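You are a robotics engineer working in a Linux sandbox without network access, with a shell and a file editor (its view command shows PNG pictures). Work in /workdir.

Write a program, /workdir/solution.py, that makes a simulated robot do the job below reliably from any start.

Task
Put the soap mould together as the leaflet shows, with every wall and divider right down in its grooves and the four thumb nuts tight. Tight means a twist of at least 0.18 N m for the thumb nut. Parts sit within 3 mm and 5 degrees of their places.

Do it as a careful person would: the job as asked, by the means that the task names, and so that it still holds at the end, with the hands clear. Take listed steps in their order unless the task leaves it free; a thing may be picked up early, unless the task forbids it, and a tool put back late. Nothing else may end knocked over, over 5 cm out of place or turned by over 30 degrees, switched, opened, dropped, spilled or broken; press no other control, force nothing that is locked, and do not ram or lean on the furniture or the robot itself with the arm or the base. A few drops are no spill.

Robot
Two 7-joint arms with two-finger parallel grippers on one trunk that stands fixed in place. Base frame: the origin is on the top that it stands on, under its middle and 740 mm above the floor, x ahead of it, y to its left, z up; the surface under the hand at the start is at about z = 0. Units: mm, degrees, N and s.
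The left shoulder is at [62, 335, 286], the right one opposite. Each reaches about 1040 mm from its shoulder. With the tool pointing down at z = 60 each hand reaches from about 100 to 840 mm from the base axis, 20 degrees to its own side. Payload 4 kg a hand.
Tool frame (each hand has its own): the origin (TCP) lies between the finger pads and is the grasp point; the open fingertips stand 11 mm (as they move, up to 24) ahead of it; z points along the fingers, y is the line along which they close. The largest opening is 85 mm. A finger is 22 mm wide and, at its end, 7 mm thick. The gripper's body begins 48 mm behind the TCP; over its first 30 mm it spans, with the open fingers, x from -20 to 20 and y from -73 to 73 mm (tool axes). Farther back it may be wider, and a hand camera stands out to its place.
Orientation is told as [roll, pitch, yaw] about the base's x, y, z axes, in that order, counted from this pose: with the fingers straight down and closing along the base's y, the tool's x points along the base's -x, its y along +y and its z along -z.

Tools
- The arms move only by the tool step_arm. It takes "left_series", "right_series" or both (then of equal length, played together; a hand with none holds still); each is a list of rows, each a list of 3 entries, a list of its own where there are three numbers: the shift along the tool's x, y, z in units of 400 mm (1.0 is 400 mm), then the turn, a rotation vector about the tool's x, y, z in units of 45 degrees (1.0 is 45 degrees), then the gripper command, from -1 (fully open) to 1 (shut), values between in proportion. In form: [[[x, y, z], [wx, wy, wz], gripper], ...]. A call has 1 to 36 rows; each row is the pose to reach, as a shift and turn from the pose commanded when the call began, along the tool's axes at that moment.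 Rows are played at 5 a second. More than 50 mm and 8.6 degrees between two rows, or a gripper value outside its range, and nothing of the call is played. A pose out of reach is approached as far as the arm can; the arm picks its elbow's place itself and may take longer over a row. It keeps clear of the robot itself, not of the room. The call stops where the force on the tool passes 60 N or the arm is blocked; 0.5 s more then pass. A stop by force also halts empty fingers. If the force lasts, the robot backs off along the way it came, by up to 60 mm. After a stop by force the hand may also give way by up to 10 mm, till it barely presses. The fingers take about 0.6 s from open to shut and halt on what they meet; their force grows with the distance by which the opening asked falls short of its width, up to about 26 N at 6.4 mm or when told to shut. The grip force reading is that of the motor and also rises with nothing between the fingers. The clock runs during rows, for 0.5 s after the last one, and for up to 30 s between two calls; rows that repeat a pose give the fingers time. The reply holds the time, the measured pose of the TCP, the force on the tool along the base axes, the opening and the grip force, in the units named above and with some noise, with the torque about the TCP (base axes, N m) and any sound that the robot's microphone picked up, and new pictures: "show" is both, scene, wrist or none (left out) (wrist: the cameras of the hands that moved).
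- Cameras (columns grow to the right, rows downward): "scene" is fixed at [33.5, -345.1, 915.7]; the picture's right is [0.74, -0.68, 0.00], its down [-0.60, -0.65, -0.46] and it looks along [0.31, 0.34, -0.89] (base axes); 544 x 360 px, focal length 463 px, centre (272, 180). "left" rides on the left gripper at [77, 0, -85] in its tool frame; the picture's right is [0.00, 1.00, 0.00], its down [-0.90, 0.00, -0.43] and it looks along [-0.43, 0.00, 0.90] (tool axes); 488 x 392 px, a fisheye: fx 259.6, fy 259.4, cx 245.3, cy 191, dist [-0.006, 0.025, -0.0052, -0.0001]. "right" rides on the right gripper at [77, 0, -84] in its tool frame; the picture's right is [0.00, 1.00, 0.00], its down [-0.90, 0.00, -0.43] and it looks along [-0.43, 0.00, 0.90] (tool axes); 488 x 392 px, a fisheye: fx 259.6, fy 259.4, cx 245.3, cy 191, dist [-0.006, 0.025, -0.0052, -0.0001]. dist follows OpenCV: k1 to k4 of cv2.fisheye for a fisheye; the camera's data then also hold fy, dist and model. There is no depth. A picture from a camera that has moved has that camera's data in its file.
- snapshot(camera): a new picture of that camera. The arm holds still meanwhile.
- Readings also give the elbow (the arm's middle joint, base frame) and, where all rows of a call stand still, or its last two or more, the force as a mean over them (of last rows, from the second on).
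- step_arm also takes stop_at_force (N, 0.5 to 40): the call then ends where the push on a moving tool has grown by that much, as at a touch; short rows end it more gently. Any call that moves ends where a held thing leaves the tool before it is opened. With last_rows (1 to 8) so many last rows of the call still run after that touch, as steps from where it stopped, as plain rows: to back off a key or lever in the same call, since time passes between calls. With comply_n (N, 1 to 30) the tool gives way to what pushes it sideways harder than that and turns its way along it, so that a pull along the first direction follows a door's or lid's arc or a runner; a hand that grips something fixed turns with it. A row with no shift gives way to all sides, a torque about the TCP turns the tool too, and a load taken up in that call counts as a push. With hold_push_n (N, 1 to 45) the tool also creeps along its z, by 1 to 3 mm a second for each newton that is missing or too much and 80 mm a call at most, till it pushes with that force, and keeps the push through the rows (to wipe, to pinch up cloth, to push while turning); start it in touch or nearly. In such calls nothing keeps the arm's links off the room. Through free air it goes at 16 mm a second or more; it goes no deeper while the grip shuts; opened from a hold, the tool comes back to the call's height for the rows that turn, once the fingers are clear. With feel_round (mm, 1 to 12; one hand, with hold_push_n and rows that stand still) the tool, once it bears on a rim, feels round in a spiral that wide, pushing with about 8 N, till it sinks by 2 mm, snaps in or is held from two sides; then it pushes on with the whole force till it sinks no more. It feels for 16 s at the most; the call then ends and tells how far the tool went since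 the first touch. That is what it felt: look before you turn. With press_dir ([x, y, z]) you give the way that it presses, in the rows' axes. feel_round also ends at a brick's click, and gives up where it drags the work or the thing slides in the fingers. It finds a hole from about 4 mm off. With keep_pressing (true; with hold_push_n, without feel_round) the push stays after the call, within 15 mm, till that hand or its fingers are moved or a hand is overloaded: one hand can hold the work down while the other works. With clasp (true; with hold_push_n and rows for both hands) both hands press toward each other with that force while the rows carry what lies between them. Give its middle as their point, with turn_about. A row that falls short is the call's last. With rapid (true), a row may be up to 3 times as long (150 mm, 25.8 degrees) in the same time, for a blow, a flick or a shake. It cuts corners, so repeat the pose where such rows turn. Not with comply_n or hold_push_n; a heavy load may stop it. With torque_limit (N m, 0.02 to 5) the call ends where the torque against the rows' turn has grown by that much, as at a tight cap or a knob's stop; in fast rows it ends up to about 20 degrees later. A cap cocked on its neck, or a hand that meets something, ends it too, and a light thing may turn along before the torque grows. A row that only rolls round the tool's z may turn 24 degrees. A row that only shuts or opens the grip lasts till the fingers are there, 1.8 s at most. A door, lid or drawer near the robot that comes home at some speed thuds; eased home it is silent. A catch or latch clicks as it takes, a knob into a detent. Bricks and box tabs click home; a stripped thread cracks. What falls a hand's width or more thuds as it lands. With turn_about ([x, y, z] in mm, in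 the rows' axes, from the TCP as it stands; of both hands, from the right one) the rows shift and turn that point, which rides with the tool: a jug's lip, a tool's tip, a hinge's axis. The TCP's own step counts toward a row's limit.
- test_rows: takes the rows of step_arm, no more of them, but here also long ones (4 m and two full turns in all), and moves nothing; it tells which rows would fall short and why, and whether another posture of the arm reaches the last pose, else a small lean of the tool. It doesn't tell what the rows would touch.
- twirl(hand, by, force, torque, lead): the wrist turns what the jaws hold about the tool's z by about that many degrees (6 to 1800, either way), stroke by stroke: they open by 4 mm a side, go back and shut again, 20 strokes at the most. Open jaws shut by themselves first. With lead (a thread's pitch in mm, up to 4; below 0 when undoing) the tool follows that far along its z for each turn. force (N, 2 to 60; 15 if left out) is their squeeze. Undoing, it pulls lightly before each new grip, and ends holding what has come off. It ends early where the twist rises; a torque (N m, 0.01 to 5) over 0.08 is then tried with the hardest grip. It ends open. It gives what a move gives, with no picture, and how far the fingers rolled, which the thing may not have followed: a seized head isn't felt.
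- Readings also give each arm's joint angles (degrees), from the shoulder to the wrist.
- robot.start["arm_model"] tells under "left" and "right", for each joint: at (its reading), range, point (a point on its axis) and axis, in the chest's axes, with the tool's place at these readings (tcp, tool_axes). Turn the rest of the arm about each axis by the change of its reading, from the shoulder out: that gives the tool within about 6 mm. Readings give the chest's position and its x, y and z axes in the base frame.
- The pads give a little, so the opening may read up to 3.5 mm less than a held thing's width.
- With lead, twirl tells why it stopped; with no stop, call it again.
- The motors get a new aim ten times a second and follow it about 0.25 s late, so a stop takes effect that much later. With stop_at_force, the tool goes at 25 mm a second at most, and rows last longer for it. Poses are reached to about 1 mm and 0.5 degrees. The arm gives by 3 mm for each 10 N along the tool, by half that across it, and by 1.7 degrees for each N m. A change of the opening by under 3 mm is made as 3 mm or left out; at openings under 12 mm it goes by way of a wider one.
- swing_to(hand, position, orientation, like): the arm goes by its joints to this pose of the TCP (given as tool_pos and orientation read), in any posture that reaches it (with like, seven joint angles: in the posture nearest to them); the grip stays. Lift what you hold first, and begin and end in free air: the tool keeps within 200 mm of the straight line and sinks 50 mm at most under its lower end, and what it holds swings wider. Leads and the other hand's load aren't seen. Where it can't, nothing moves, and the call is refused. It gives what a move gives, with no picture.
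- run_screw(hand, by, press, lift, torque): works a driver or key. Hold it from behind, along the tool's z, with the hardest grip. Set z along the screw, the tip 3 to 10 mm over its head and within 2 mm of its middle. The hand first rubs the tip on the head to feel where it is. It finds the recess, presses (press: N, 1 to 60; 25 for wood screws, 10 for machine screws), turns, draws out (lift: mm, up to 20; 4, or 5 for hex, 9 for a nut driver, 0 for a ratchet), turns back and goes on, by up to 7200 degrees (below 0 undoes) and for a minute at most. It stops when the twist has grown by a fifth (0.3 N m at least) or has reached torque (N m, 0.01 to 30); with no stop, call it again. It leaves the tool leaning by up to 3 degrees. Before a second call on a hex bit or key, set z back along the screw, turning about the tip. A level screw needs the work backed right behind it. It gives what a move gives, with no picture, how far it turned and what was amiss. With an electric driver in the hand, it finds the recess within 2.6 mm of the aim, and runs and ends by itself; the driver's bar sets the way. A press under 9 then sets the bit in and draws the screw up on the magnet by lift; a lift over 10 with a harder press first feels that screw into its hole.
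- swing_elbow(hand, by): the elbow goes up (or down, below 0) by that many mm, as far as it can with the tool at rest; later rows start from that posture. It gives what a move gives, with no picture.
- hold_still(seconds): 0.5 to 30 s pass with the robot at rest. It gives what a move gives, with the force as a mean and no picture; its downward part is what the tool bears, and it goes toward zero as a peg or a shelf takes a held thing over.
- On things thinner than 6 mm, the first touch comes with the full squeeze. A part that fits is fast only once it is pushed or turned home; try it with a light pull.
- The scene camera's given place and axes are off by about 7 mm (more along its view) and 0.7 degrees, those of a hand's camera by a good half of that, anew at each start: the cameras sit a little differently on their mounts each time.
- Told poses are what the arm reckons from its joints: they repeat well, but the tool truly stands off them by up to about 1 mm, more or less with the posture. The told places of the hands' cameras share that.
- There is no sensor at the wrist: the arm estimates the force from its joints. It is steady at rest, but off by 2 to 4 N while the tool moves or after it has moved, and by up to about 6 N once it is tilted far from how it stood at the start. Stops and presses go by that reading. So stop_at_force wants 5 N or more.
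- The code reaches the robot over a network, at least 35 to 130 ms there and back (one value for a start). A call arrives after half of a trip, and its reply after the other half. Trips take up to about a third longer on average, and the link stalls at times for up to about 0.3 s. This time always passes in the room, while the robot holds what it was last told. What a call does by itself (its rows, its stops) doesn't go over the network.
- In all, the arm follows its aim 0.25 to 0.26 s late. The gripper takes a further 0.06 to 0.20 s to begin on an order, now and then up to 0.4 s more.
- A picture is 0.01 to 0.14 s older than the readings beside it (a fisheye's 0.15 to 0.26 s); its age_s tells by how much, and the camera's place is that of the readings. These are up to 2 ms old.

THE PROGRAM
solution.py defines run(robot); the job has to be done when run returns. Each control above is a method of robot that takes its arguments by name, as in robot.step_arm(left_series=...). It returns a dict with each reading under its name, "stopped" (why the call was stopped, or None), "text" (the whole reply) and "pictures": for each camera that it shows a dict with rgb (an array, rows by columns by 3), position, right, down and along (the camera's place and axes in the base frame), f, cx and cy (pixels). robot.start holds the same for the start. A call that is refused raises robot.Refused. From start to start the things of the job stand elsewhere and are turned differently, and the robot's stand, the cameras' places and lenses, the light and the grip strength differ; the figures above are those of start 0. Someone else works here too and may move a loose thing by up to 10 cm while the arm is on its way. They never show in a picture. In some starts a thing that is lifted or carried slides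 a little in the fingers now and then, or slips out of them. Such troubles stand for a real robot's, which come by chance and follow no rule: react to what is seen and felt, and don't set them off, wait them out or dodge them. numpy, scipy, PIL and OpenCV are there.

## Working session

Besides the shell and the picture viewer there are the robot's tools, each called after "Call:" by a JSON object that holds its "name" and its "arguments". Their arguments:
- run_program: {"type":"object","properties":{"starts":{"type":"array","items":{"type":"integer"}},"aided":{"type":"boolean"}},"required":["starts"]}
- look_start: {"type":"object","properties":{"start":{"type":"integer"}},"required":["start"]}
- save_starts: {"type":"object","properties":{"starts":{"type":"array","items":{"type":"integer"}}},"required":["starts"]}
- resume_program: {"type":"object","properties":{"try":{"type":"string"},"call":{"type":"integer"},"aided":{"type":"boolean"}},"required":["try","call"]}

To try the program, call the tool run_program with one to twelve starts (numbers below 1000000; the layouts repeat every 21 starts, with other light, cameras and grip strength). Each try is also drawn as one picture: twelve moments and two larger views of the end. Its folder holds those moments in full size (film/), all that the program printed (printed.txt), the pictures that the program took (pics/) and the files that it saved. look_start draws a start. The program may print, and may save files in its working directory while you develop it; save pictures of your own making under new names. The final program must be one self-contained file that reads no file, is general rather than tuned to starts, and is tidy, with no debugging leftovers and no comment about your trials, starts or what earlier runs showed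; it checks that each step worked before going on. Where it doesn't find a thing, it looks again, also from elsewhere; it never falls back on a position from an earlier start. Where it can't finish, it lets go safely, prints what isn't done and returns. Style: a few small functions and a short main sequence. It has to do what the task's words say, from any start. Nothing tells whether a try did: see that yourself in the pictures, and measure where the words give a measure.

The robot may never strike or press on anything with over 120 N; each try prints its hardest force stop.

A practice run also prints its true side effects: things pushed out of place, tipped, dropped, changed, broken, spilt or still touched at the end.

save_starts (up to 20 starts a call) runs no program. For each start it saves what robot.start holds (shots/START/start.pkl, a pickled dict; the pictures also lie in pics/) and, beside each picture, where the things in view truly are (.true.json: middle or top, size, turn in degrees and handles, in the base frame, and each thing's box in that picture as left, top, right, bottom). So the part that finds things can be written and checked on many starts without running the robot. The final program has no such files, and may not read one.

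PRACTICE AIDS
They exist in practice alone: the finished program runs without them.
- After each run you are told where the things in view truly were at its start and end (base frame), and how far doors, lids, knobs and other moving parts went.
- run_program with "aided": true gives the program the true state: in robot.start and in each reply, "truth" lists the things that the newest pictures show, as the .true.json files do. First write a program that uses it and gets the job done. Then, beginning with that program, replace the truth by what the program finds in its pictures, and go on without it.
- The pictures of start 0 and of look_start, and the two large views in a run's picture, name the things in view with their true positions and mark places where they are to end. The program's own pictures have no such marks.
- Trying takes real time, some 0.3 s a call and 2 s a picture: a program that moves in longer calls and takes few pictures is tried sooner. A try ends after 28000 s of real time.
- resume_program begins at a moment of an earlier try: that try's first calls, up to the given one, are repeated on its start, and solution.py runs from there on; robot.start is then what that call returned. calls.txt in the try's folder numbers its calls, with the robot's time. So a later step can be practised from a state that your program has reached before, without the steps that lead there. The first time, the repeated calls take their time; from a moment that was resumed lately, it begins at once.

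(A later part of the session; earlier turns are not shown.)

```bash
cd /workdir && cat src/a_geometry.py src/b_shapes.py src/f_plan.py
```

```text
"""Assembles the soap mould: walls, dividers, clamp bars and thumb nuts, in the leaflet's order.

Lengths are in mm and angles in degrees. A pose is a 4 x 4 matrix in the robot's base frame.
"""
from contextlib import suppress
from functools import cached_property
from itertools import product

import cv2
import numpy as np
from numpy.linalg import inv, norm
from scipy.spatial.transform import Rotation

BOARD_Z, RIM_Z, ROD_Z = 9.0, 27.0, 97.0
CARRY_Z, HOVER, WRIST, ROOM = 175.0, 60.0, 309.5, 12.0
DOWN = np.diag([-1.0, 1.0, -1.0, 1.0])
EASY_POSTURE = [0, 10, 0, 105, 0, 70, 20]
RANDOM = np.random.default_rng(0)


# ---------------------------------------------------------------- poses

def twist(d):
    """The pose (or poses) given by a shift and a rotation vector."""
    d = np.asarray(d, float)
    T = np.tile(np.eye(4), d.shape[:-1] + (1, 1))
    T[..., :3, :3] = Rotation.from_rotvec(d[..., 3:].reshape(-1, 3), degrees=True).as_matrix().reshape(T[..., :3, :3].shape)
    T[..., :3, 3] = d[..., :3]
    return T


def untwist(T):
    return np.r_[T[:3, 3], Rotation.from_matrix(T[:3, :3]).as_rotvec(degrees=True)]


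def at(x=0.0, y=0.0, z=0.0, yaw=0.0):
    return twist([x, y, z, 0, 0, yaw])


def turned(x=0.0, y=0.0, z=0.0):
    return twist([0, 0, 0, x, y, z])


def apply(T, points):
    return np.asarray(points) @ T[..., :3, :3].swapaxes(-1, -2) + (T[:3, 3] if T.ndim == 2 else T[:, None, :3, 3])


def heading(T):
    """The turn about the vertical that is left once the tilt is taken out."""
    return np.degrees(np.arctan2(T[..., 1, 0] - T[..., 0, 1], T[..., 0, 0] + T[..., 1, 1]))


def tilt(T):
    return np.degrees(np.arccos(np.clip(T[..., 2, 2], -1, 1)))


def distance(A, B):
    return norm(A[..., :3, 3] - B[..., :3, 3], axis=-1)


def lean(T):
    """The rotation vector that tilts a tool from straight down to its pose."""
    axis = np.cross([0, 0, -1], T[:3, 2])
    return axis / (norm(axis) + 1e-12) * tilt(T @ DOWN)


def raised(T, height):
    T = T.copy()
    T[..., 2, 3] = np.maximum(T[..., 2, 3], height)
    return T


def combined(first, second):
    """Every pose of the first kind followed by every pose of the second, as a table."""
    return np.asarray(first)[:, None] @ np.asarray(second)


# ---------------------------------------------------------------- what the parts look like

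# Lowest and highest log(red / green), log(green / blue) and log(green), taken relative to the board.
COLOURS = np.array([
    [(0.05, -0.02, 0.3), (0.26, 0.19, 1.6)],     # white liner
    [(0.22, 0.26, -1.0), (0.42, 0.58, 1.1)],     # pale wood
    [(0.42, 0.40, -1.2), (0.68, 0.78, 0.4)],     # orange wood
    [(0.20, 0.08, -2.0), (0.60, 0.45, -0.05)],   # dark wood
    [(-0.50, 0.00, -1.6), (-0.12, 0.22, 0.8)],   # green
    [(0.28, -0.12, -1.3), (0.70, 0.08, 0.8)],    # pink
    [(0.10, 0.75, -1.2), (0.65, 1.80, 1.0)],     # brass
    [(-0.08, -0.08, -1.0), (0.06, 0.08, 0.7)],   # blue board
    [(0.00, -0.08, 0.5), (0.35, 0.80, 2.0)],     # brass that mirrors the light
])
WHITE, PALE, ORANGE, DARK, GREEN, PINK, BRASS, BLUE, SHINE = range(len(COLOURS))


class Shape:
    """Solid boxes, and points along the edges, each with the step to the next and its two faces (normal times width)."""

    def __init__(self, name, size=(0, 0, 0), colour=WHITE, boxes=()):
        self.name, self.size, self.colour = name, np.array(size, float), colour
        self.boxes = np.array(boxes, float).reshape(-1, 2, 3)
        self.edges, self.colours = np.zeros((0, 4, 3)), np.zeros(0, int)
        self.twins = np.array([at(yaw=0), at(yaw=180)])  # turns that leave it the same
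        self.members = [(self, np.eye(4))]

    def add_edge(self, a, b, face, other, colour=None):
        a, b = np.array(a, float), np.array(b, float)
        length = norm(b - a)
        n = max(1, round(length / (5.0 if length > 30 else 1.5)))
        edges = [(a + (b - a) * (i + 1) / (n + 1), (b - a) / n, face, other) for i in range(n)]
        self.edges = np.r_[self.edges, edges]
        self.colours = np.r_[self.colours, [self.colour if colour is None else colour] * n]

    def add_prism(self, corners, heights, width, colour=None, upright=True):
        """The edges round corners that run anticlockwise (clockwise for a hole), at the top and the bottom."""
        corners = np.array(corners, float)
        sides = np.roll(corners, -1, 0) - corners
        faces = np.c_[sides[:, 1], -sides[:, 0], np.zeros(len(sides))]
        for i, (a, side, face) in enumerate(zip(corners, sides, faces)):
            for z, up in zip(heights, (1, -1)):
                self.add_edge([*a, z], [*(a + side), z], [0, 0, up * width], face / norm(face) * max(1.0, np.ptp(heights)), colour)
            if upright and np.cross(faces[i - 1], face)[2] > 0:
                self.add_edge([*a, heights[0]], [*a, heights[1]], face, faces[i - 1], colour)

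    def lowest(self, poses):
        """The height of the lowest point at each pose."""
        up = poses[..., 2, :3]
        return poses[..., 2, 3] + (up @ self.boxes.mean(1).T - abs(up) @ np.ptp(self.boxes, axis=1).T / 2).min(-1)

    def placed(self, T):
        """The boxes and edges in other axes, turned by right angles."""
        edges = self.edges @ T[:3, :3].T
        edges[:, 0] += T[:3, 3]
        return np.sort(apply(T, self.boxes), axis=1), edges

    def take_in(self, other, slot):
        boxes, edges = other.placed(slot)
        top = edges[:, 0, 2] > boxes[:, 1, 2].max() - 2
        self.boxes, self.edges = np.r_[self.boxes, boxes], np.r_[self.edges, edges[top]]
        self.colours = np.r_[self.colours, other.colours[top]]
        self.members.append((other, slot))


def rectangle(a, b):
    return [(-a, -b), (a, -b), (a, b), (-a, b)]


def circle(x, radius, n):
    return [(x + radius * np.cos(a), radius * np.sin(a)) for a in np.arange(n) / abs(n) * 2 * np.pi]


def plate(name, size, colour, notches, depth, facing=0):
    """A plate with notches (place, width) in its +y face or, facing 90 or -90, in its top or bottom."""
    a, b, c = np.abs(apply(turned(x=facing), size)) / 2
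    cuts = [-a, *[x + side * width / 2 for x, width in notches for side in (-1, 1)], a]
    teeth = list(zip(cuts[::2], cuts[1::2]))
    shape = Shape(name, size, colour, [((-a, -b, -c), (a, b - depth, c))] + [((x0, b - depth - 1, -c), (x1, b, c)) for x0, x1 in teeth])
    outline = [p for x0, x1 in teeth[::-1] for p in ((x1, b - depth), (x1, b), (x0, b), (x0, b - depth))]
    shape.add_prism([(-a, -b), (a, -b)] + outline[1:-1], (c, -c), 2 * b)
    shape.boxes, shape.edges = shape.placed(turned(x=facing))
    shape.twins = shape.twins[:2 if facing else 1]
    point, along = shape.edges[:, 0], shape.edges[:, 1]
    point[(point[:, 2] > size[2] / 2 - 0.1) & (abs(along[:, 1]) > 0.1) & (abs(point[:, 0]) < a - 1), 2] -= 1.5  # chamfers
    return shape


def clamp_bar():
    shape = Shape("clamp bar", (216, 24, 12), DARK, [((-108, -12, -6), (108, 12, 6))])
    shape.add_prism(rectangle(108, 12), (6, -6), 24)
    for x in (-94, 94):
        shape.add_prism(circle(x, 4.0, 16)[::-1], (6, -6), 8, upright=False)
    return shape


def thumb_nut():
    head = [((-x, -y, -3), (x, y, 8)) for x, y in ((9.6, 9.6), (12.6, 5.2), (5.2, 12.6))]
    shape = Shape("thumb nut", (28, 28, 16), BRASS, head + [((-5.3, -5.3, -8), (5.3, 5.3, -2))])
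    shape.add_prism(circle(0, 7.5, 16), (-8,), -15, upright=False)
    shape.edges[:, 3] = 4 * shape.edges[:, 3] - (0, 0, 5)  # from above, the head hides the collar
    shape.add_prism(circle(0, 13.8, 32), (8, -3), 28, upright=False)
    shape.add_prism(circle(0, 2.8, 10)[::-1], (8,), 10, upright=False)
    shape.edges[-10:, 3] = shape.edges[-10:, 2]
    shape.twins = np.array([at(yaw=yaw) for yaw in range(0, 360, 15)])
    return shape


RODS = [(94, 104), (94, -104), (-94, 104), (-94, -104)]


def mould_base():
    """The origin is the middle of the liner, level with the rim."""
    rods = [((x - 3, y - 3, 0), (x + 3, y + 3, ROD_Z - RIM_Z)) for x, y in RODS]
    rims = [np.sort(side * np.array(box), 0) for box in (((79, -135, -7), (110, 135, 0)), ((-63, 111, -7), (63, 135, 0))) for side in ([1, 1, 1], [-1, -1, 1])]
    shape = Shape("base", (220, 270, 0), WHITE, [((-110, -135, BOARD_Z - RIM_Z), (110, 135, -6)), ((-63, -97, -7), (63, 97, 0)), *rims, *rods])
    shape.add_prism(rectangle(63.4, 97.4), (0,), 100, upright=False)
    shape.add_prism(rectangle(110, 135), (0,), 30, PALE, upright=False)
    return shape


def stand(shape):
    """What a divider or a bar rests in at first, in that part's axes."""
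    x, z = shape.size[0] / 4 + 3, -shape.size[2] / 2
    return Shape("stand", boxes=[((-x, -27, z - 10), (x, 27, z - 1))] if shape is BAR else [((-x, y, z), (x, y + 8, z + 12)) for y in (-11, 3)])


def fingertips(opening):
    """How far the fingertips stand ahead of the tool's origin."""
    return 24 - 13 * (max(opening, 0) / 85) ** 2.4


def gripper(opening, room=0.0):
    """The hand in the tool's axes, with the room that its fingers need to open further."""
    tip, inner, y = fingertips(opening), max(opening, 0) / 2, (max(opening, 0) + room) / 2
    finger = np.array([((-11, inner, tip - 7), (11, y + 7, tip)), ((-11, inner, tip - 41), (11, y + 13, tip - 6)),
                       ((-14, inner, tip - 53), (14, y + 30, tip - 40)), ((-20, min(inner, 10 + inner / 3), -55), (20, min(73, y + 42), tip - 52))])
    body = [((-20, -73, -100), (20, 73, -50)), ((-40, -40, -160), (40, 40, -99)), ((-48, -48, -350), (48, 48, -159)), ((40, -15, -125), (100, 15, -78))]
    return Shape("hand", boxes=[*finger, *np.sort(finger * [1, -1, 1], axis=1), *body])


def clearance(boxes, poses, solids):
    """For each pose of the boxes, a lower bound of their distance from the solids; below zero where they overlap."""
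    gaps = np.full(len(poses), np.inf)
    middle, half = boxes.mean(1), np.ptp(boxes, axis=1) / 2
    for shape, T in solids if len(poses) else ():
        local = inv(T) @ poses
        own, other = local[:, :3, :3].swapaxes(1, 2), np.broadcast_to(np.eye(3), (len(poses), 3, 3))
        axes = np.concatenate([own, other, np.cross(own[:, :, None], other[:, None]).reshape(-1, 9, 3)], 1)
        length = norm(axes, axis=2, keepdims=True)
        axes = np.where(length > 0.05, axes / (length + 1e-9), [0, 0, 1]).swapaxes(1, 2)
        places, reaches = apply(local, middle) @ axes, half @ abs(own @ axes)
        for low, high in shape.boxes:
            apart = abs(places - ((low + high) / 2 @ axes)[:, None]) - reaches - ((high - low) / 2 @ abs(axes))[:, None]
            gaps = np.minimum(gaps, apart.max(2).min(1))
    return gaps


LONG_WALL = plate("long wall", (246, 14, 50), PALE, [(-104, 12.8), (-50, 4.8), (0, 4.8), (50, 4.8), (104, 12.8)], 4)
END_WALL = plate("end wall", (135, 12, 50), ORANGE, [(0, 4.8)], 4)
LONG_DIVIDER = plate("long divider", (203, 4, 42), GREEN, [(-50, 4.8), (0, 4.8), (50, 4.8)], 21, 90)
SHORT_DIVIDER = plate("short divider", (135, 4, 42), PINK, [(0, 4.8)], 21, -90)
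BAR, NUT = clamp_bar(), thumb_nut()
WALLS, DIVIDERS = (LONG_WALL, END_WALL), (LONG_DIVIDER, SHORT_DIVIDER)


class Thing:
    """A shape and where it is. A fallen thing may lie any way up. One that has been put in the mould has a seat."""

    def __init__(self, shape, pose, fallen=False):
        self.shape, self.pose, self.fallen, self.lost, self.seat = shape, pose, fallen, False, None

    def __iter__(self):
        return iter((self.shape, self.pose))


TABLE = Thing(Shape("table", boxes=[((-1000, -1500, -100), (1500, 1500, 0))]), np.eye(4))

# The leaflet's steps: which parts go where, in the base's axes.
STEPS = [
    (LONG_WALL, [at(71, 0, 19, 90), at(-71, 0, 19, -90)]),
    (END_WALL, [at(0, 104, 19, 180), at(0, -104, 19)]),
    (LONG_DIVIDER, [at(0, 0, 21, 90)]),
    (SHORT_DIVIDER, [at(0, y, 21) for y in (-50, 0, 50)]),
    (BAR, [at(0, y, 50) for y in (-104, 104)]),
    (NUT, [at(x, y, 70) for x, y in RODS]),
]
# How far above its slot a part begins to go in.
ENTRY = {LONG_WALL: 6, END_WALL: 50, LONG_DIVIDER: 44, SHORT_DIVIDER: 44, BAR: 26, NUT: 8}
THREAD, PITCH, TORQUE = 6.0, 1.0, 0.3
# ---------------------------------------------------------------- choosing grips and places

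def nut_grip(pitch=0, bite=8):
    """A grip on the head. One that is upside down lies so low that leaning fingers can take it only with their corners."""
    shift = -10 * np.sin(np.radians(pitch)) * (abs(pitch) > 110)
    return at(z=2.5) @ turned(y=pitch) @ DOWN @ at(x=shift, z=bite - fingertips(27))


def plate_grips(shape, side):
    """Grips from the top (side 0), by the edges or from below. Those from the top are best in the middle."""
    width, height = shape.size[1:] if side % 180 == 0 else shape.size[:0:-1]
    deepest = min(32, height - 0.8)
    shifts = [x for x in range(-68, 69, 17) if abs(x) < shape.size[0] / 2 - 12]
    for flip, shift, pitch, share in product((0, 180)[:3 - len(shape.twins)], shifts, (0, 8, -8, 16, -16, 28, -28), (1, 0.7)):
        tips = turned(x=side) @ turned(z=flip) @ at(x=shift, z=height / 2 - share * deepest) @ turned(y=pitch) @ DOWN
        yield tips @ at(z=-fingertips(width)), width, abs(abs(shift) - 51 * bool(side)) / 6 + abs(pitch) / 5 + 10 * (1 - share) + abs(side) / 3


def grips(shape):
    """Ways to hold the shape: the tool's poses in its axes, the widths between the fingers, and how poor each way is."""
    if shape is NUT:
        ways = [(nut_grip(pitch, bite), 27, abs(pitch) / 6 + (8 - bite) / 2) for pitch, bite in product(range(-180, 180, 15), (8, 5, 2.5))]
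    else:
        ways = [way for side in (0, 90, -90, 180) for way in plate_grips(shape, side)]
    return map(np.array, zip(*ways))


def crowding(poses, widths, solids, costs):
    """Adds to the costs where a hand comes near the solids. They become infinite where it would touch."""
    costs, widths = np.array(costs), np.broadcast_to(widths, poses.shape[:-2])
    for width in np.unique(widths):
        i, boxes = (widths == width) & np.isfinite(costs), gripper(width, ROOM).boxes
        margin = clearance(boxes, poses[i] @ at(z=-6), solids)
        costs[i] += np.where(clearance(boxes, poses[i], solids) > 0.3, np.maximum(6 - margin, 0) ** 2 / 6, np.inf)
    return costs


def effort(hand, poses):
    """The cost of getting to each pose, and of being there."""
    return hand.strain(poses) + distance(poses, hand.pose) / 150 + abs(hand.roll(poses) - hand.roll(hand.pose)) / 90


def best_in_reach(bench, hands, poses, costs, back=0):
    """The cheapest hand and pose that can be reached. After setbacks chance has a say, so that other ways get tried."""
    whims = np.random.default_rng(bench.setbacks).normal(size=(len(hands), 4, 4)) * [2, 2, 2, 0.05]
    costs = costs + np.sin(np.tensordot(whims, poses, ([1, 2], [-2, -1]))) * max(bench.setbacks - 1, 0) / 2
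    for _ in range(40):
        h, *i = best = np.unravel_index(costs.argmin(), costs.shape)
        if np.isinf(costs[best]):
            break
        hand, pose = hands[h], poses[best[1:]]
        bench.other(hand).park()
        if hand.can_reach(pose @ at(z=-back), pose):
            return hand, *i
        costs[h] += 5 * np.exp(-norm(hand.wrist(poses) - hand.wrist(pose), axis=-1) / 80 - abs(hand.roll(poses) - hand.roll(pose)) / 90)
        costs[best] = np.inf
    return None


def placing(bench, hand, part, slots, holds, widths):
    """The poses that the part may take in the mould, and for each of them and each grip the cost of putting it there."""
    seats = combined(slots, part.shape.twins).reshape(-1, 4, 4)
    poses = combined(bench.mould.pose @ seats, holds)
    costs = np.where(tilt(poses @ DOWN) < 31, hand.strain(poses) + abs(hand.roll(poses)) / 100, np.inf)
    return seats, crowding(poses, widths, bench.solids(part), costs)


def rest_stances(shape):
    """The ways in which a part can be set down, and how poor each is. A nut that leans a little rights itself."""
    tilts, drops = np.array([*product((0, 15, -15, 90, -90, 100, -100), (1, 5))] if shape is NUT else [*product((0, 90, -90, 180), [1])]).T
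    stances = [turned(y=a) if shape is NUT else turned(x=a) for a in tilts]
    return np.array([at(z=drop - shape.lowest(T)) @ T for T, drop in zip(stances, drops)]), abs(tilts) / 5 + 2 * (drops - 1)


def rated_grips(bench, hand, part, slots):
    """The grips, at a high cost if this hand cannot put the part in place with them, and more if it cannot even stand it up."""
    holds, widths, flaws = grips(part.shape)
    stances, awkward = rest_stances(part.shape)
    resting = combined(stances, holds)
    resting = crowding(resting, widths, [TABLE], np.where(tilt(resting @ DOWN) < 55, awkward[:, None], np.inf)).min(0).clip(0, 30)
    return holds, widths, flaws + np.minimum(placing(bench, hand, part, slots, holds, widths)[1].min(0), 30 + resting)


def choose_pick(bench, part, slots):
    """The hand, the grip and the width for picking the part up."""
    costs = []
    for hand in bench.hands:
        holds, widths, flaws = rated_grips(bench, hand, part, slots)
        poses = combined(part.pose @ part.shape.twins, holds)
        costs.append(crowding(poses, widths, bench.solids(part), np.where(tilt(poses @ DOWN) < 55, flaws + effort(hand, poses), np.inf)))
    if not (best := best_in_reach(bench, bench.hands, poses, costs, HOVER)):
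        part.lost = True
        raise Mishap(f"no hand can get at the {part.shape.name}")
    hand, twin, i = best
    part.pose = part.pose @ part.shape.twins[twin]
    return hand, holds[i], widths[i]


def choose_seat(bench, hand, slots):
    """The pose in the mould that the held part is to take, if the hand can put it into any of the slots."""
    seats, costs = placing(bench, hand, hand.part, slots, [hand.grip], hand.opening)
    poses = bench.mould.pose @ seats @ hand.grip
    best = best_in_reach(bench, [hand], poses, [costs[:, 0] + effort(hand, poses)])
    return best and seats[best[1]]


def choose_spot(bench, hand):
    """A tool pose that sets the held part down on a free part of the board."""
    shape, (x, y, _) = hand.part.shape, bench.board.shape.size / 2 - 25
    stances, flaws = rest_stances(shape)
    spots = raised(bench.board.pose, BOARD_Z) @ twist(RANDOM.uniform(-1, 1, (2500, 6)) * [x, y, 0, 0, 0, 180])
    others = [thing for thing in bench.solids(hand.part) if thing not in (TABLE, bench.board)]
    spots = spots[clearance(shape.boxes[:1], spots, others) > 30][:250]
    regrips = combined(spots, twist([untwist(T) / np.repeat([1, 2], 3) for T in stances]) @ DOWN @ at(z=-25))
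    access = [crowding(T, shape.size[1], others, either.strain(T)) for either in bench.hands for T in (regrips, regrips @ turned(z=180))]
    poses = combined(spots, stances @ hand.grip)
    costs = crowding(poses, hand.opening, bench.solids(hand.part), flaws + effort(hand, poses) + 2 * np.min(access, 0).clip(0, 10))
    if not (best := best_in_reach(bench, [hand], poses, [costs])):
        raise Mishap(f"there is no place to set the {shape.name} down")
    return poses[best[1:]]


def choose_meeting(bench, giver, slots):
    """The giver's pose, and the taker's grip and width, for passing the part over with the hands in a V."""
    taker, part = bench.other(giver), giver.part
    holds, widths, costs = rated_grips(bench, taker, part, slots)
    holds, (widths, costs) = combined(part.shape.twins, holds).reshape(-1, 4, 4), np.tile([widths, costs], len(part.shape.twins))
    apart = (holds @ at(z=-WRIST) - giver.grip @ at(z=-WRIST))[:, :3, 3]
    costs = np.where(abs(norm(apart, axis=1) - 400) < 120, costs, np.inf)
    costs = crowding(holds, widths, [(gripper(giver.opening, ROOM), giver.grip)], costs)
    chosen = np.argsort(costs)[:15]
    frames = np.tile(np.eye(4), (len(chosen), 1, 1))
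    for frame, i in zip(frames, chosen):
        turn = Rotation.align_vectors([apart[i] * taker.sense, -holds[i, :3, 2] - giver.grip[:3, 2]], [(0, 1, 0), (0, 0, 1)])[0]
        frame[:3] = np.c_[turn.as_matrix(), (holds[i] + giver.grip)[:3, 3] / 2]
    places = [at(x, 0, 230, yaw) @ turned(x=roll) for x, yaw, roll in product((310, 380, 450), range(-40, 41, 20), (-15, 0, 15))]
    poses = combined(places, inv(frames))
    costs = costs[chosen] + giver.strain(poses @ giver.grip) + taker.strain(poses @ holds[chosen])
    if not (best := best_in_reach(bench, [giver], poses @ giver.grip, [costs])):
        raise Mishap(f"the {part.shape.name} cannot be passed to the other hand")
    return poses[best[1:]] @ giver.grip, holds[chosen[best[2]]], widths[chosen[best[2]]]
```

```bash
cd /workdir && cat src/c_vision.py; cat dev/build.py; cat dev/log.py; cat dev/fake.py
```

```text
# ---------------------------------------------------------------- finding things in pictures

class View:
    """A picture from a hand's camera."""

    def __init__(self, picture, hand):
        self.data, self.hand, self.rgb = picture, hand, picture["rgb"]
        self.tool, self.opening = hand.pose, hand.opening

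    @property
    def pose(self):
        return self.tool @ self.hand.camera @ self.hand.mount

    def spread(self, angle):
        return angle * np.polyval([*self.data["dist"][::-1], 1], angle ** 2).astype(angle.dtype)

    def pixels(self, points):
        """Where points that are given in the camera's axes fall in the picture."""
        r = np.hypot(points[..., 0], points[..., 1]) + 1e-6
        gain = self.spread(np.arctan2(r, points[..., 2])) / r
        d = self.data
        return np.stack([d["f"] * gain * points[..., 0] + d["cx"], d["fy"] * gain * points[..., 1] + d["cy"]], -1)

    def project(self, points):
        return self.pixels(apply(inv(self.pose), points))

    def rays(self, pixels):
        xy = (pixels - [self.data["cx"], self.data["cy"]]) / [self.data["f"], self.data["fy"]]
        r, table = norm(xy, axis=-1, keepdims=True) + 1e-9, np.linspace(0, 1.5, 150)
        angle = np.interp(r, self.spread(table), table)
        return np.concatenate([xy / r * np.sin(angle), np.cos(angle)], -1) @ self.pose[:3, :3].T

    def inside(self, pixels):
        off = pixels - np.float32(self.rgb.shape[1::-1]) / 2
        return (abs(off[..., 0]) < self.rgb.shape[1] / 2 - 5) & (abs(off[..., 1]) < self.rgb.shape[0] / 2 - 5) & ((off ** 2).sum(-1) < 275 ** 2)

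    def cast(self, rays, solids):
        """How many of its own lengths each ray goes before it meets a solid or the hand."""
        nearest = np.full(len(rays), np.inf)
        for shape, T in [*solids, (gripper(self.opening), self.tool)]:
            eye, local = apply(inv(T), self.pose[:3, 3]), (rays @ T[:3, :3] + 1e-9).T
            for low, high in shape.boxes:
                a, b = (low + 0.3 - eye)[:, None] / local, (high - 0.3 - eye)[:, None] / local
                near, far = np.minimum(a, b).max(0), np.maximum(a, b).min(0)
                nearest = np.where((0 < near) & (near < far), np.minimum(near, nearest), nearest)
        return nearest

    def depths(self, solids):
        """The distance to the solids, for each block of 4 x 4 pixels."""
        grid = np.stack(np.meshgrid(np.arange(1.5, self.rgb.shape[1], 4), np.arange(1.5, self.rgb.shape[0], 4)), -1)
        return self.cast(self.rays(grid).reshape(-1, 3), solids).reshape(grid.shape[:2])

    def tints(self):
        r, g, b = np.log(cv2.GaussianBlur(self.rgb.astype(np.float32), (0, 0), 0.6) + 4).transpose(2, 0, 1)
        return np.stack([r - g, g - b, g], -1)

    @cached_property
    def colours(self):
        """For each colour, how well each pixel has it (0 to 255). In glare, pixels may be redder than they look."""
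        tints = self.tints() - self.hand.board_tint
        glare = (self.rgb > 243) * np.float32([0.25, 0.3, 0.3])
        misses = [(np.maximum(low - tints - glare, tints - high) / [0.05, 0.06, 0.2]).max(-1) for low, high in COLOURS]
        misses[BRASS] = np.minimum(misses[BRASS], np.maximum(misses[SHINE], 0.25))
        return np.uint8(255 * np.clip(1 - np.array(misses[:SHINE]), 0, 1))

    @cached_property
    def outlines(self):
        """Which pixels lie on an edge, and which way the edge runs."""
        smooth = cv2.GaussianBlur(self.rgb.astype(np.float32), (0, 0), 0.8)
        dx, dy = (cv2.Sobel(smooth, cv2.CV_32F, i, 1 - i) for i in (1, 0))
        channel = (dx ** 2 + dy ** 2).argmax(-1)[..., None]
        dx, dy = (np.take_along_axis(d, channel, -1)[..., 0] for d in (dx, dy))
        return cv2.Canny(np.int16(dx), np.int16(dy), 22, 40, L2gradient=True) > 0, np.float16(np.arctan2(dx, -dy) % np.pi)

    @cached_property
    def edge_gaps(self):
        """For eight directions, the distance (in eighths of a pixel) to the nearest edge that runs that way."""
        edge, angle = self.outlines
        others = [~edge | (abs((angle - k * np.pi / 8 + np.pi / 2) % np.pi - np.pi / 2) > 0.33) for k in range(8)]
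        return np.uint8([np.minimum(8 * cv2.distanceTransform(np.uint8(o), cv2.DIST_L2, 3), 255) for o in others])

    def trace(self, points, directions, reach):
        """The edge nearest to each point, to a fraction of a pixel: its place, its normal and its strength."""
        start = self.project(points)
        along = self.project(points + directions) - start
        along /= norm(along, axis=1, keepdims=True) + 1e-9
        across = along[:, ::-1] * [-1, 1]
        steps = np.arange(-reach - 1, reach + 1.01, 0.25)
        lines = [np.float32(start[:, None] + across[:, None] * steps[:, None] + k * along[:, None]) for k in (-1.2, 0, 1.2)]
        profile = sum(cv2.remap(np.float32(self.rgb), line, None, cv2.INTER_CUBIC) for line in lines) / 3
        slope, steps = norm(profile[:, 4:] - profile[:, :-4], axis=2), steps[3:-3]
        before, here, after = slope[:, :-2], slope[:, 1:-1], slope[:, 2:]
        peaks = here * (here >= before) * (here >= after)
        best = np.arange(len(points)), (peaks * np.exp(-0.5 * (steps / reach) ** 2)).argmax(1)
        offset = steps[best[1]] + np.clip(0.125 * (before - after)[best] / ((before - 2 * here + after)[best] - 1e-9), -0.25, 0.25)
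        return start + across * offset[:, None], across, peaks[best]


def camera_pose(picture):
    T = at(*picture["position"])
    T[:3, :3] = Rotation.from_matrix(np.transpose([picture[axis] for axis in ("right", "down", "along")])).as_matrix()
    return T


def face_widths(edges, eyes):
    """How wide, in pixels, the two faces at each edge point look from each eye; below zero for a face turned away."""
    sight = eyes[..., None, :] - edges[:, 0]
    scale = 260 / (sight ** 2).sum(-1)
    return (sight * edges[:, 2]).sum(-1) * scale, (sight * edges[:, 3]).sum(-1) * scale


def match(shape, T, view, reach, solids):
    """The shape's edge points that are in sight, the edges found near them, and how far to trust each."""
    points, eye = apply(T, shape.edges[:, 0]), view.pose[:3, 3]
    widths = np.array(face_widths(shape.edges, apply(inv(T), eye)))
    seen = (widths.max(0) > 0) & view.inside(view.project(points))
    seen[seen] = view.cast(points[seen] - eye, [(shape, T), *solids]) > 0.995
    if not seen.any():
        return np.zeros((0, 3)), np.zeros((0, 2)), np.zeros((0, 2)), np.zeros(0), np.zeros(0)
    found, across, strength = view.trace(points[seen], shape.edges[seen, 1] @ T[:3, :3].T / 4, reach)
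    crowded = ((widths > 0.5) & (widths < 2.5)).any(0)[seen]
    return shape.edges[seen, 0], found, across, np.where(crowded, 0.2, 1.0), np.clip((strength - 3) / 12, 0, 1)


def robust_solve(residuals, weights, spread, scale):
    x = np.zeros(len(spread))
    start = residuals(x)
    slopes = np.stack([(residuals(0.01 * e) - start) / 0.01 for e in np.eye(len(x))], 1)
    prior = np.diag(np.maximum(spread, 1e-5) ** -2.0)
    for _ in range(8):
        w = weights / (1 + ((start + slopes @ x) / scale) ** 2)
        x = -np.linalg.solve(slopes.T @ (slopes * w[:, None]) + prior, slopes.T @ (w * start))
    return x, start + slopes @ x


def fit(shape, T, views, spread, solids=(), reaches=(3, 2, 1.5), calibrate=False):
    """Fits the pose, and if asked the camera's mount too, to the edges. Also tells what share of them was found."""
    hand, quality = views[0].hand, 0.0
    for reach in reaches:
        found = [match(shape, T, view, reach, solids) for view in views]
        trust, strength = (np.concatenate([m[i] for m in found]) for i in (3, 4))
        if len(trust) < 8:
            return T, 0.0

        def residuals(x):
            moved = [inv(view.pose @ twist(x[6:])) @ T @ twist(x[:6]) for view in views]
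            return np.concatenate([((view.pixels(apply(M, m[0])) - m[1]) * m[2]).sum(1) for view, M, m in zip(views, moved, found)])

        x, left = robust_solve(residuals, trust * strength, np.r_[spread, np.repeat([5.0, 1.0], 3) * calibrate], reach / 4)
        T, quality = T @ twist(x[:6]), np.average(strength * (abs(left) < 0.8), weights=trust)
        if calibrate:
            hand.mount = hand.mount @ twist(x[6:])
    return T, quality


def likeness(shape, poses, views, depths, blur, count=100):
    """How well the shape's edges and colours show at each pose: up to 1, and below 0 for poses that are belied."""
    if len(poses) > 1000:
        return np.concatenate([likeness(shape, some, views, depths, blur, count) for some in np.array_split(poses, 2)])
    length = np.cumsum(norm(shape.edges[:, 1], axis=1) ** 0.7)
    chosen = np.unique(np.searchsorted(length, np.linspace(0, length[-1], count)))
    edges, colours = np.float32(shape.edges[chosen]), shape.colours[chosen]
    widths = norm(edges[:, 2:], axis=2, keepdims=True)
    inset = (edges[:, 2:] / widths * np.minimum(3, widths[:, ::-1] / 2)).sum(1)
    points = np.concatenate([edges[:, 0], edges[:, 0] + edges[:, 1], edges[:, 0] - inset])
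    total, seen = np.zeros((2, len(poses)))
    for view, depth in zip(views, depths):
        away = distance(view.pose, poses)
        i = np.flatnonzero(away < 600)
        local = np.float32(inv(view.pose) @ poses[i])
        turn, shift = local[:, :3, :3], local[:, None, :3, 3]
        spots = points @ turn.swapaxes(1, 2) + shift
        pixel, ahead, inner = np.split(view.pixels(spots), 3, axis=1)
        outer = pixel + (pixel - inner) * 3 / (norm(pixel - inner, axis=2, keepdims=True) + 1e-6)
        faces = np.array(face_widths(edges, -(shift @ turn)[:, 0]))
        visible, border = (faces.max(0) > 0) & view.inside(pixel) & view.inside(inner), faces.min(0) < 0
        (u, v), (iu, iv), (ou, ov) = (np.moveaxis((p * visible[..., None] + 0.5).astype(int), -1, 0) for p in (pixel, inner, outer))
        visible &= norm(spots[:, :len(edges)], axis=2) < depth[v // 4, u // 4] - 2
        way = np.rint(np.arctan2(ahead[..., 1] - pixel[..., 1], ahead[..., 0] - pixel[..., 0]) * 8 / np.pi).astype(int) % 8
        edge = 1 / (1 + (view.edge_gaps[way, v, u] / (8 * blur)) ** 2)
        colour, beyond = view.colours[colours, iv, iu] / 255, (view.colours[colours, ov, ou] > 200) & border
        weight = visible * np.where(border, 1.0, 0.4) * (350 / np.maximum(away[i, None], 250)) ** 3
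        total[i] += (weight * (0.5 * colour + edge * (0.3 + 0.9 * colour) - 0.3 * beyond - 0.7)).sum(1)
        seen[i] += weight.sum(1)
    return total / (seen + 0.1 * len(edges))


def best_of(shape, options, views, depths, blur):
    """The likeliest pose in each row of a table, and its score."""
    scores = likeness(shape, options.reshape(-1, 4, 4), views, depths, blur).reshape(options.shape[:2])
    return options[np.arange(len(options)), scores.argmax(1)], scores.max(1)


def climb(shape, poses, views, depths, spread, rounds=12, tries=40):
    """Improves each pose by random steps that get smaller."""
    for blur, scale in zip(np.geomspace(4, 1.2, rounds), np.geomspace(1, 0.15, rounds)):
        size = (len(poses), tries, 6)
        steps = RANDOM.normal(size=size) * RANDOM.choice([0, 0.25, 1], size) * spread * scale
        steps[:, 0] = 0
        poses, scores = best_of(shape, poses[:, None] @ twist(steps), views, depths, blur)
    return poses, scores


def refine(shape, T, views, solids, spread):
    """The pose near T (or near one of several) that fits the pictures best, and the share of its edges that were found."""
    poses, scores = climb(shape, np.tile(T, (4, 1, 1)), views, [view.depths(solids) for view in views], np.array(spread))
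    return fit(shape, poses[scores.argmax()], views, spread, solids)


def guesses(shape, view, depth, stances):
    """Turns and shifts each stance so that one of its edges lies along an edge in the picture next to its colour."""
    edge, angle = view.outlines
    v, u = np.nonzero(edge & (cv2.dilate(view.colours[shape.colour], np.ones((5, 5))) > 200))
    pixels = np.c_[u, v]
    rays = view.rays(pixels)
    floor = view.pose[:3, 3] + rays * (view.pose[2, 3] / np.maximum(-rays[:, 2:], 0.01))
    usable = np.flatnonzero(view.inside(pixels) & (depth[v // 4, u // 4] > 100) & (norm(floor - view.pose[:3, 3], axis=1) < 1.5 * view.pose[2, 3]))
    if not len(usable):
        return stances[:0]
    i = RANDOM.choice(usable, len(stances))
    edges = RANDOM.choice(shape.edges[shape.colours == shape.colour], len(stances)) @ stances[:, :3, :3].swapaxes(1, 2)
    point, way = edges[:, 0] + stances[:, :3, 3], np.float32(angle[v[i], u[i]])
    here, ahead = (view.pose[:3, 3] + r * (point[:, 2:] - view.pose[2, 3]) / r[:, 2:] for r in (rays[i], view.rays(pixels[i] + np.c_[np.cos(way), np.sin(way)])))
    yaw = np.degrees(np.arctan2(*(ahead - here).T[1::-1]) - np.arctan2(*edges[:, 1].T[1::-1])) + RANDOM.choice([0, 180], len(i))
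    return twist(np.c_[here, np.zeros((len(i), 2)), yaw]) @ twist(np.c_[-point, np.zeros((len(i), 3))]) @ stances


def standing(shape, count=4000):
    """Stances of a part as it is laid out, and how far a guess at its pose may be off."""
    height = 19 if shape is BAR else BOARD_Z
    return np.tile(at(z=height + shape.size[2] / 2), (count, 1, 1)), np.array([shape.size[0] / 12 + 2, 3, 0, 0, 0, 400 / shape.size[0]])


def tumbled(shape, count=16000):
    """Stances of a part that has fallen: on any side, level or leaning, on the table, the board or the mould."""
    leaning, reach = RANDOM.random(count) < 0.5, 400 / shape.size[0]
    roll = RANDOM.choice([0, 90, -90, 180], count) + leaning * RANDOM.uniform(-45, 45, count)
    pitch = leaning * (RANDOM.random(count) < 0.6) * RANDOM.normal(0, 5 * reach if shape is not NUT else 0, count)
    stances = twist(np.outer(pitch, np.eye(6)[4])) @ twist(np.outer(roll, np.eye(6)[3]))
    floors = [0, BOARD_Z, BOARD_Z, BOARD_Z, 20, RIM_Z, 50, 71]
    stances[:, 2, 3] = RANDOM.choice(floors, count) - shape.lowest(stances)
    return stances, np.array([shape.size[0] / 12 + 2, 4, 4, 12, reach, reach])


def distinct(shape, poses, count):
    """The first poses that differ clearly from one another."""
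    marks, chosen = apply(poses, np.diag([0, 0, 20]) if shape is NUT else np.diag(shape.size / 2)), []
    free = np.ones(len(poses), bool)
    while free.any() and len(chosen) < count:
        chosen.append(free.argmax())
        free &= norm(marks - marks[chosen[-1]], axis=2).max(1) > 15
    return poses[chosen]


def search(shape, views, solids, stances, spread, near, count=1, seeds=()):
    """Up to count poses of the shape among the known solids, with their scores. Near tells which poses may be."""
    def possible(poses, depth):
        """Which poses go no deeper than this into anything, and are not a second sight of a part that is known."""
        new = [(shape, T) for T, _ in found]
        return near(poses) & (clearance(shape.boxes[:1], poses, solids + new) > -depth) & (clearance(np.zeros((1, 2, 3)), poses, alike + new) > 4)

    def without(parts):
        """The depths, with nothing left to see where these parts account for the picture."""
< truncated lines 264-269 >
...=share * shape.size[0]) for share in np.linspace(-0.5, 0.5, 81)]
    poses = np.concatenate([guesses(shape, view, depth, part) for view, depth, part in zip(views, depths, np.array_split(stances, len(views)))])
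    poses = np.array([*seeds, *poses[near(poses)]]).reshape(-1, 4, 4)
    poses = poses[np.argsort(-likeness(shape, poses, views, depths, 4, 40))[:800 * count]]
    while len(found) < count and len(poses := poses[possible(poses, 6)]):
        best, _ = climb(shape, np.array([*seeds, *distinct(shape, poses, 12)]), views, depths, spread, 6)
        best, _ = best_of(shape, combined(best, slides), views, depths, 2.5)
        best, scores = climb(shape, best, views, depths, np.r_[4, spread[1:]], 10)
        scores -= ~possible(best, 3)
        found.append((best[scores.argmax()], scores.max()))
        depths = without([(shape, found[-1][0])])
    return found


def find_board(views):
    """The board is the rectangle round the blue that shows at its height."""
    grid = np.stack(np.meshgrid(np.arange(0, 800, 4.0), np.arange(-600, 700, 4.0), [BOARD_Z]), -1)[:, :, 0]
    blue, seen = np.zeros((2, *grid.shape[:2]))
    for view in views:
        pixel, sight = view.project(grid), view.pose[:3, 3] - grid
        visible = view.inside(pixel) & (sight[..., 2] > 0.6 * norm(sight, axis=2))
        u, v = np.moveaxis((pixel * visible[..., None] + 0.5).astype(int), -1, 0)
        visible &= np.isinf(view.depths([])[v // 4, u // 4])
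        blue, seen = blue + visible * view.colours[BLUE, v, u] / 255, seen + visible
    mask = cv2.morphologyEx(np.uint8(blue > 0.4 * seen), cv2.MORPH_OPEN, np.ones((3, 3)))
    _, labels, stats, _ = cv2.connectedComponentsWithStats(cv2.morphologyEx(mask, cv2.MORPH_CLOSE, np.ones((13, 13))))
    middle, size, yaw = cv2.minAreaRect(np.float32(grid[labels == 1 + stats[1:, 4].argmax()][:, :2]))
    half = np.r_[size, 0] / 2 + [2, 2, BOARD_Z / 2]
    return Thing(Shape("board", 2 * half, BLUE, [(-half, half)]), at(*middle, BOARD_Z / 2, yaw))


def board_tint(views):
    tints = np.concatenate([view.tints()[:200:4, ::4].reshape(-1, 3) for view in views])
    return np.median(tints[(tints[:, 0] < -0.04) & (tints[:, 2] > 3.7)], 0)


def marks_seen(shape, T, views, solids):
    """Votes for or against this pose from the edges that tell one side from the other: a plate's notches, a nut's collar."""
    votes = 0.0
    for view in views:
        points, found, across, _, strength = match(shape, T, view, 2, solids)
        shown = strength * (abs(((view.project(apply(T, points)) - found) * across).sum(1)) < 1.2)
        votes += sum(2 * shown[points[:, 2] < -7] - 0.6) if shape is NUT else sum(2 * shown[(abs(points) > shape.size / 2 - 0.1).sum(1) < 2] - 1)
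    return votes
import glob,sys
parts=[open(f).read().strip('\n') for f in sorted(glob.glob('/workdir/src/[a-z]_*.py'))]
parts+=[open('/workdir/dev/'+f).read() for f in sys.argv[1:]]
open('/workdir/solution.py','w').write('\n\n\n'.join(parts)+'\n')
# ================================================================ development wrapper
import pickle, time, resource, os, traceback
np.set_printoptions(suppress=True, linewidth=250, precision=1)
KIND = {s.name: s for s in (LONG_WALL, END_WALL, LONG_DIVIDER, SHORT_DIVIDER, BAR, NUT)}
class D: calls = 0; t = 0; truth = []; diag = None; log = None; bench = None; depth = 0; tag = ''
def say(*a):
    print('%4d %6.1f ' % (D.calls, D.t) + '  ' * D.depth, *a, file=D.diag, flush=True)
def show(T): return np.r_[T[:3, 3], heading(T), tilt(T)].round(1)
def true_near(shape, T):
    c = [t for t in D.truth if t['name'] == (shape.name if shape.name != 'base' else 'mould base')]
    if not c: return 'no truth'
    t = min(c, key=lambda t: norm(np.array(t['centre']) - T[:3, 3]))
    yaw = t.get('yaw', 0) + (90 if t['name'] in ('clamp bar', 'mould base') else 0)
    return 'TRUE d=%s dyaw %.0f tilt %s' % (np.array(t['centre']) - T[:3, 3] - [0, 0, 26 * (shape.name == 'base')], (yaw - heading(T) + 90) % 180 - 90 if shape is not NUT else 0, t.get('tilt'))
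def state(b):
    n = lambda t: (t.shape.name, t.pose, t.fallen, t.lost)
    return dict(board=b.board and (b.board.shape.size, b.board.pose), mould=b.mould.pose, mboxes=b.mould.shape.boxes, medges=b.mould.shape.edges, mcolours=b.mould.shape.colours, members=[(m.name, T) for m, T in b.mould.shape.members[1:]],
                stands=[(t.shape.boxes, t.pose) for t in b.stands], parts=[n(t) for t in b.parts],
                hands=[dict(mount=h.mount, bound=h.bound, board_tint=h.board_tint, camera=h.camera, width=h.width, grip=h.grip, misses=h.misses, part=b.parts.index(h.part) if h.part in b.parts else None) for h in b.hands])
def restore(b, s):
    half = s['board'][0] / 2
    b.board = Thing(Shape('board', 2 * half, BLUE, [(-half, half)]), s['board'][1])
    b.mould.pose, b.mould.shape.boxes, b.mould.shape.edges, b.mould.shape.colours = s['mould'], s['mboxes'], s['medges'], s['mcolours']
    b.mould.shape.members[1:] = [(KIND[n], T) for n, T in s.get('members', [])]
    b.stands = [Thing(Shape('stand', boxes=x), T) for x, T in s['stands']]
    b.parts = [Thing(KIND[n], T, f) for n, T, f, l in s['parts']]
    for p, q in zip(b.parts, s['parts']): p.lost = q[3]
    for h, d in zip(b.hands, s['hands']):
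        h.__dict__.update(d); h.part = None if d['part'] is None else b.parts[d['part']]
class Proxy:
    def __init__(s, r): s.r, s.start, s.Refused = r, r.start, r.Refused
    def __getattr__(s, name):
        def f(**k):
            D.calls += 1
            try: rep = getattr(s.r, name)(**k)
            except s.Refused as e: say('REFUSED', name, e); raise
            D.t = rep.get('t', D.t)
            if rep.get('pictures') and 'truth' in rep: D.truth = rep['truth']
            opts = {a: b for a, b in k.items() if 'series' not in a}
            pickle.dump(dict(kind='call', n=D.calls, name=name, args=k, reply={a: b for a, b in rep.items() if a not in ('pictures', 'arm_model')}), D.log); D.log.flush()
            side = k.get('hand') or ('left' if 'left_series' in k else 'right')
            if name == 'test_rows':
                if 'every row' not in rep['text']: say('test_rows', side, rep['text'][:130])
            elif rep.get('stopped') or name != 'step_arm' or 'hold_push_n' in k:
                say(name, side, opts, 'pos', rep[side + '_tool_pos'], 'F', rep[side + '_ft_force'], 'M', rep[side + '_moment'], 'w', rep[side + '_width'], '|', rep.get('stopped'), '|', [l for l in rep['text'].split('\n') if not l.startswith(('left_', 'right_', 't:', 'chest', 'stopped'))])
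            elif rep.get('sound') or 'sound' in rep['text'] or 'heard' in rep['text']: say('SOUND', [l for l in rep['text'].split('\n') if not l.startswith(('left_', 'right_', 't:', 'chest'))])
            return rep
        return f
_look = Hand.look
def look(s):
    v = _look(s); v.n = D.calls
    pic = dict(v.data); pic['rgb'] = cv2.imencode('.png', v.rgb)[1]
    pickle.dump(dict(kind='view', n=D.calls, side=s.side, pic=pic, opening=s.opening, truth=D.truth, tag=D.tag, state=state(D.bench)), D.log)
    return v
Hand.look = look
def wrap(name, before=None, after=None):
    f = globals()[name]
    def g(*a, **k):
        if before: say(name, *before(*a, **k))
        tag, D.tag = D.tag, name if before else D.tag
        D.depth += bool(before); c = time.process_time()
        try: r = f(*a, **k)
        except Mishap as e:
            if not getattr(e, 'told', 0): say('MISHAP in', name, e); e.told = 1
            raise
        finally: D.depth -= bool(before); D.tag = tag
        c = time.process_time() - c
        if after: say('->', name, *after(r, *a, **k), *(['cpu %.1f' % c] if c > 1.5 else []))
        return r
    globals()[name] = g
vs = lambda views: [getattr(v, 'n', 0) for v in views]
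wrap('take_stock', lambda b: [], lambda r, b: ['board', b.board.shape.size, show(b.board.pose), 'mounts', *[untwist(h.mount) for h in b.hands], 'rss', resource.getrusage(0).ru_maxrss // 1024])
wrap('search', None, lambda r, shape, views, *a, **k: [shape.name, vs(views)[:2], *['%s %.2f' % (show(T), s) for T, s in r]])
wrap('refine', None, lambda r, shape, T, views, *a: [shape.name, vs(views), 'q %.2f' % r[1], 'moved', untwist(inv(T.reshape(-1, 4, 4)[0]) @ r[0]), true_near(shape, r[0])])
wrap('calibrate', lambda b, h: [h.side], lambda r, b, h: [show(b.mould.pose), true_near(*b.mould)])
_fm = follow_mould
def follow_mould(b, views, solids):
    before = b.mould.pose; _fm(b, views, solids)
    say('mould', vs(views), 'q %.2f' % fit(b.mould.shape, b.mould.pose, views, np.zeros(6), solids, [1.5])[1], 'moved', untwist(inv(before) @ b.mould.pose)[[0, 1, 5]], true_near(*b.mould))
wrap('follow_mould')
wrap('relocate', None, lambda r, b, p, views: [show(p.pose), true_near(*p), *(['notches %.0f other %.0f' % (marks_seen(*p, views, b.solids(p)), marks_seen(p.shape, p.pose @ turned(x=180), views, b.solids(p)))] if p.shape in WALLS or p.fallen and p.shape in DIVIDERS else [])])
wrap('seek', None, None)
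wrap('survey', lambda b: [])
wrap('look_around', lambda b, t: [t.shape.name, show(t.pose)])
wrap('choose_pick', None, lambda r, b, p, sl: [r[0].side, 'grip', untwist(r[1] @ DOWN), 'roll %.0f tilt %.0f' % (r[0].roll(p.pose @ r[1]), tilt(p.pose @ r[1] @ DOWN))])
wrap('grasp', None, lambda r, h, p, g, w: ['width', h.opening, 'off', untwist(inv(g) @ h.grip)])
wrap('pick', lambda b, p, s: [p.shape.name, show(p.pose), 'fallen' * p.fallen])
wrap('set_down', lambda b, h: [h.side], lambda r, b, h: [show(r.pose)])
wrap('hand_over', lambda b, h, s: [h.side])
wrap('put', lambda b, h, seat: [h.side, show(seat), 'roll %.0f' % h.roll(b.mould.pose @ seat @ h.grip)])
_let = Hand.let_go
def let_go(s):
    if s.part: say('let go at', show(inv(D.bench.mould.pose) @ s.part.pose), 'F', s.reply[s.side + '_ft_force'], 'w', s.opening)
    _let(s)
Hand.let_go = let_go
wrap('misfit', lambda b, h, p, s: [], lambda r, *a: [r])
wrap('press_down', lambda h, p, home: [], lambda r, *a: [r])
wrap('straighten', lambda b, h, seat: [show(seat), true_near(LONG_WALL, b.mould.pose @ seat)])
wrap('work_in', None, lambda r, *a: ['%.1f' % r])
wrap('start_nut', lambda b, n, s: [len(s)])
wrap('tighten', lambda b, n: [show(n.seat)])
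wrap('install', lambda b, shape, slots: [shape.name, len(slots), 'setbacks', b.setbacks])
_install = install
def install(b, shape, slots):
    pickle.dump(dict(kind='check', n=D.calls, state=state(b), shape=shape.name, slots=list(slots)), D.log); D.log.flush()
    return _install(b, shape, slots)
_Bench = Bench.__init__
def init(s, r): _Bench(s, r); D.bench = s
Bench.__init__ = init
_run = run
def run(robot):
    D.diag, D.log = open('diag.txt', 'w'), open('log.pkl', 'wb')
    try: _run(Proxy(robot))
    except Exception: say(traceback.format_exc()); print(traceback.format_exc()[-300:])
    say('END cpu %.0f rss %d' % (time.process_time(), resource.getrusage(0).ru_maxrss // 1024))
"""Planner-only dry run: kinematics without physics, truth instead of vision."""
import sys,pickle,time,glob,json,collections
for f in sorted(glob.glob('/workdir/src/[a-z]_*.py')): exec(compile(open(f).read(),f,'exec'))
np.set_printoptions(suppress=True,linewidth=200,precision=1)
KIND={s.name:s for s in (LONG_WALL,END_WALL,LONG_DIVIDER,SHORT_DIVIDER,BAR,NUT)}
def truth_pose(t):
    yaw=t.get('yaw',0)+(90 if t['name'] in('clamp bar','mould base') else 0)
    if t['name']=='mould base': return at(*t['centre'][:2],RIM_Z,(yaw+90)%180-90)
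    if t['name']=='thumb nut' and t['tilt']>30: return at(*t['centre'])@turned(y=-t['tilt'])
    return at(*t['centre'],yaw)
def show(T): return np.r_[T[:3,3],heading(T),tilt(T)].round(0)
class Fake:
    class Refused(Exception): pass
    def __init__(s,n):
        s.start=pickle.load(open(f'/workdir/shots/{n}/start.pkl','rb')); s.r=dict(s.start); s.t=0; s.want={}
        s.truth=json.load(open(f'/workdir/shots/{n}/pics/000_scene.true.json'))['things']
    def pose(s,side):
        T=at(*s.r[side+'_tool_pos']); T[:3,:3]=Rotation.from_euler('xyz',s.r[side+'_orientation'],degrees=True).as_matrix()@DOWN[:3,:3]; return T
    def step_arm(s,**k):
        for side in('left','right'):
            rows=k.get(side+'_series')
            if not rows: continue
            T0=s.pose(side); last=T0
            assert len(rows)<=36
            for a,b,g in rows:
                T=T0@twist(np.r_[np.array(a)*400,np.array(b)*45]); d=untwist(inv(last)@T); last=T
                assert norm(d[:3])<50 and norm(d[3:])<8.6,(d,)
                assert -1<=g<=1
            s.r[side+'_tool_pos']=T[:3,3].tolist(); s.r[side+'_orientation']=Rotation.from_matrix(T[:3,:3]@DOWN[:3,:3]).as_euler('xyz',degrees=True).tolist()
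            w=(1-g)*42.5; s.r[side+'_width']=max(w,s.want.get(side,0)); s.t+=len(rows)*.2+.7
        s.r['stopped']=None; return dict(s.r)
    def swing_to(s,**k): return dict(s.r)
    def test_rows(s,**k): return {'text':'every row is in reach'}
    def twirl(s,**k): s.t+=30; return dict(s.r,stopped='torque asked for',**{'fingers rolled':600})
def take_stock(bench):
    r=bench.hands[0].robot
    m=[t for t in r.truth if t['name']=='mould base'][0]; bench.mould.pose=truth_pose(m)
    ps=[t for t in r.truth if t['name'] in KIND and t['name']!='thumb nut']
    yaw=bench.mould.pose.copy(); yaw[:3,3]=0
    c=apply(inv(bench.mould.pose),[t['centre'] for t in ps]); mid=(c.min(0)+c.max(0))/2
    half=np.array([150,430,4.5]); P=bench.mould.pose@at(-20,mid[1],0); P[2,3]=4.5
    bench.board=Thing(Shape('board',2*half,BLUE,[(-half,half)]),P)
    bench.parts=[Thing(KIND[t['name']],truth_pose(t),t['name']=='thumb nut') for t in r.truth if t['name'] in KIND]
    bench.stands = [Thing(stand(p.shape), p.pose) for p in bench.parts if p.shape in (LONG_DIVIDER, SHORT_DIVIDER, BAR) and not p.fallen]
    for h in bench.hands: h.bound=P[0,3]+180
    print('parts',len(bench.parts))
Hand.look=lambda s:s.play([s.aim])
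relocate=lambda *a:None
follow_mould=lambda *a:None
measure_grip=lambda *a:None
leaning_wall=lambda *a:None
def refine(shape,T,*a): return (at(z=-5*(shape is NUT))@T[0] if T.ndim==3 else T),1.0
_grasp=grasp
def grasp(hand,part,grip,width):
    hand.robot.want[hand.side]=width; print('  grasp',hand.side,part.shape.name,show(part.pose),'grip',untwist(grip@DOWN),'roll %.0f'%hand.roll(part.pose@grip),'tilt %.0f'%tilt(part.pose@grip@DOWN),'t %.0f'%hand.robot.t); _grasp(hand,part,grip,width)
_let=Hand.let_go
def let(s): print('    let go',s.side,show(s.part.pose),'roll %.0f'%s.roll(s.pose),'tilt %.0f'%tilt(s.pose@DOWN)); s.robot.want[s.side]=0; _let(s)
Hand.let_go=let
CPU=collections.Counter()
def timed(name):
    f=globals()[name]
    def g(*a,**k):
        t=time.process_time()
        try: return f(*a,**k)
        finally: CPU[name]+=time.process_time()-t; CPU[name+'#']+=1
    globals()[name]=g
for n in 'choose_pick choose_seat choose_spot choose_meeting tighten'.split(): timed(n)
if __name__=='__main__':
    r=Fake(int(sys.argv[1])); run(r); print('t',r.t,{k:round(v,1) for k,v in CPU.items()})
```

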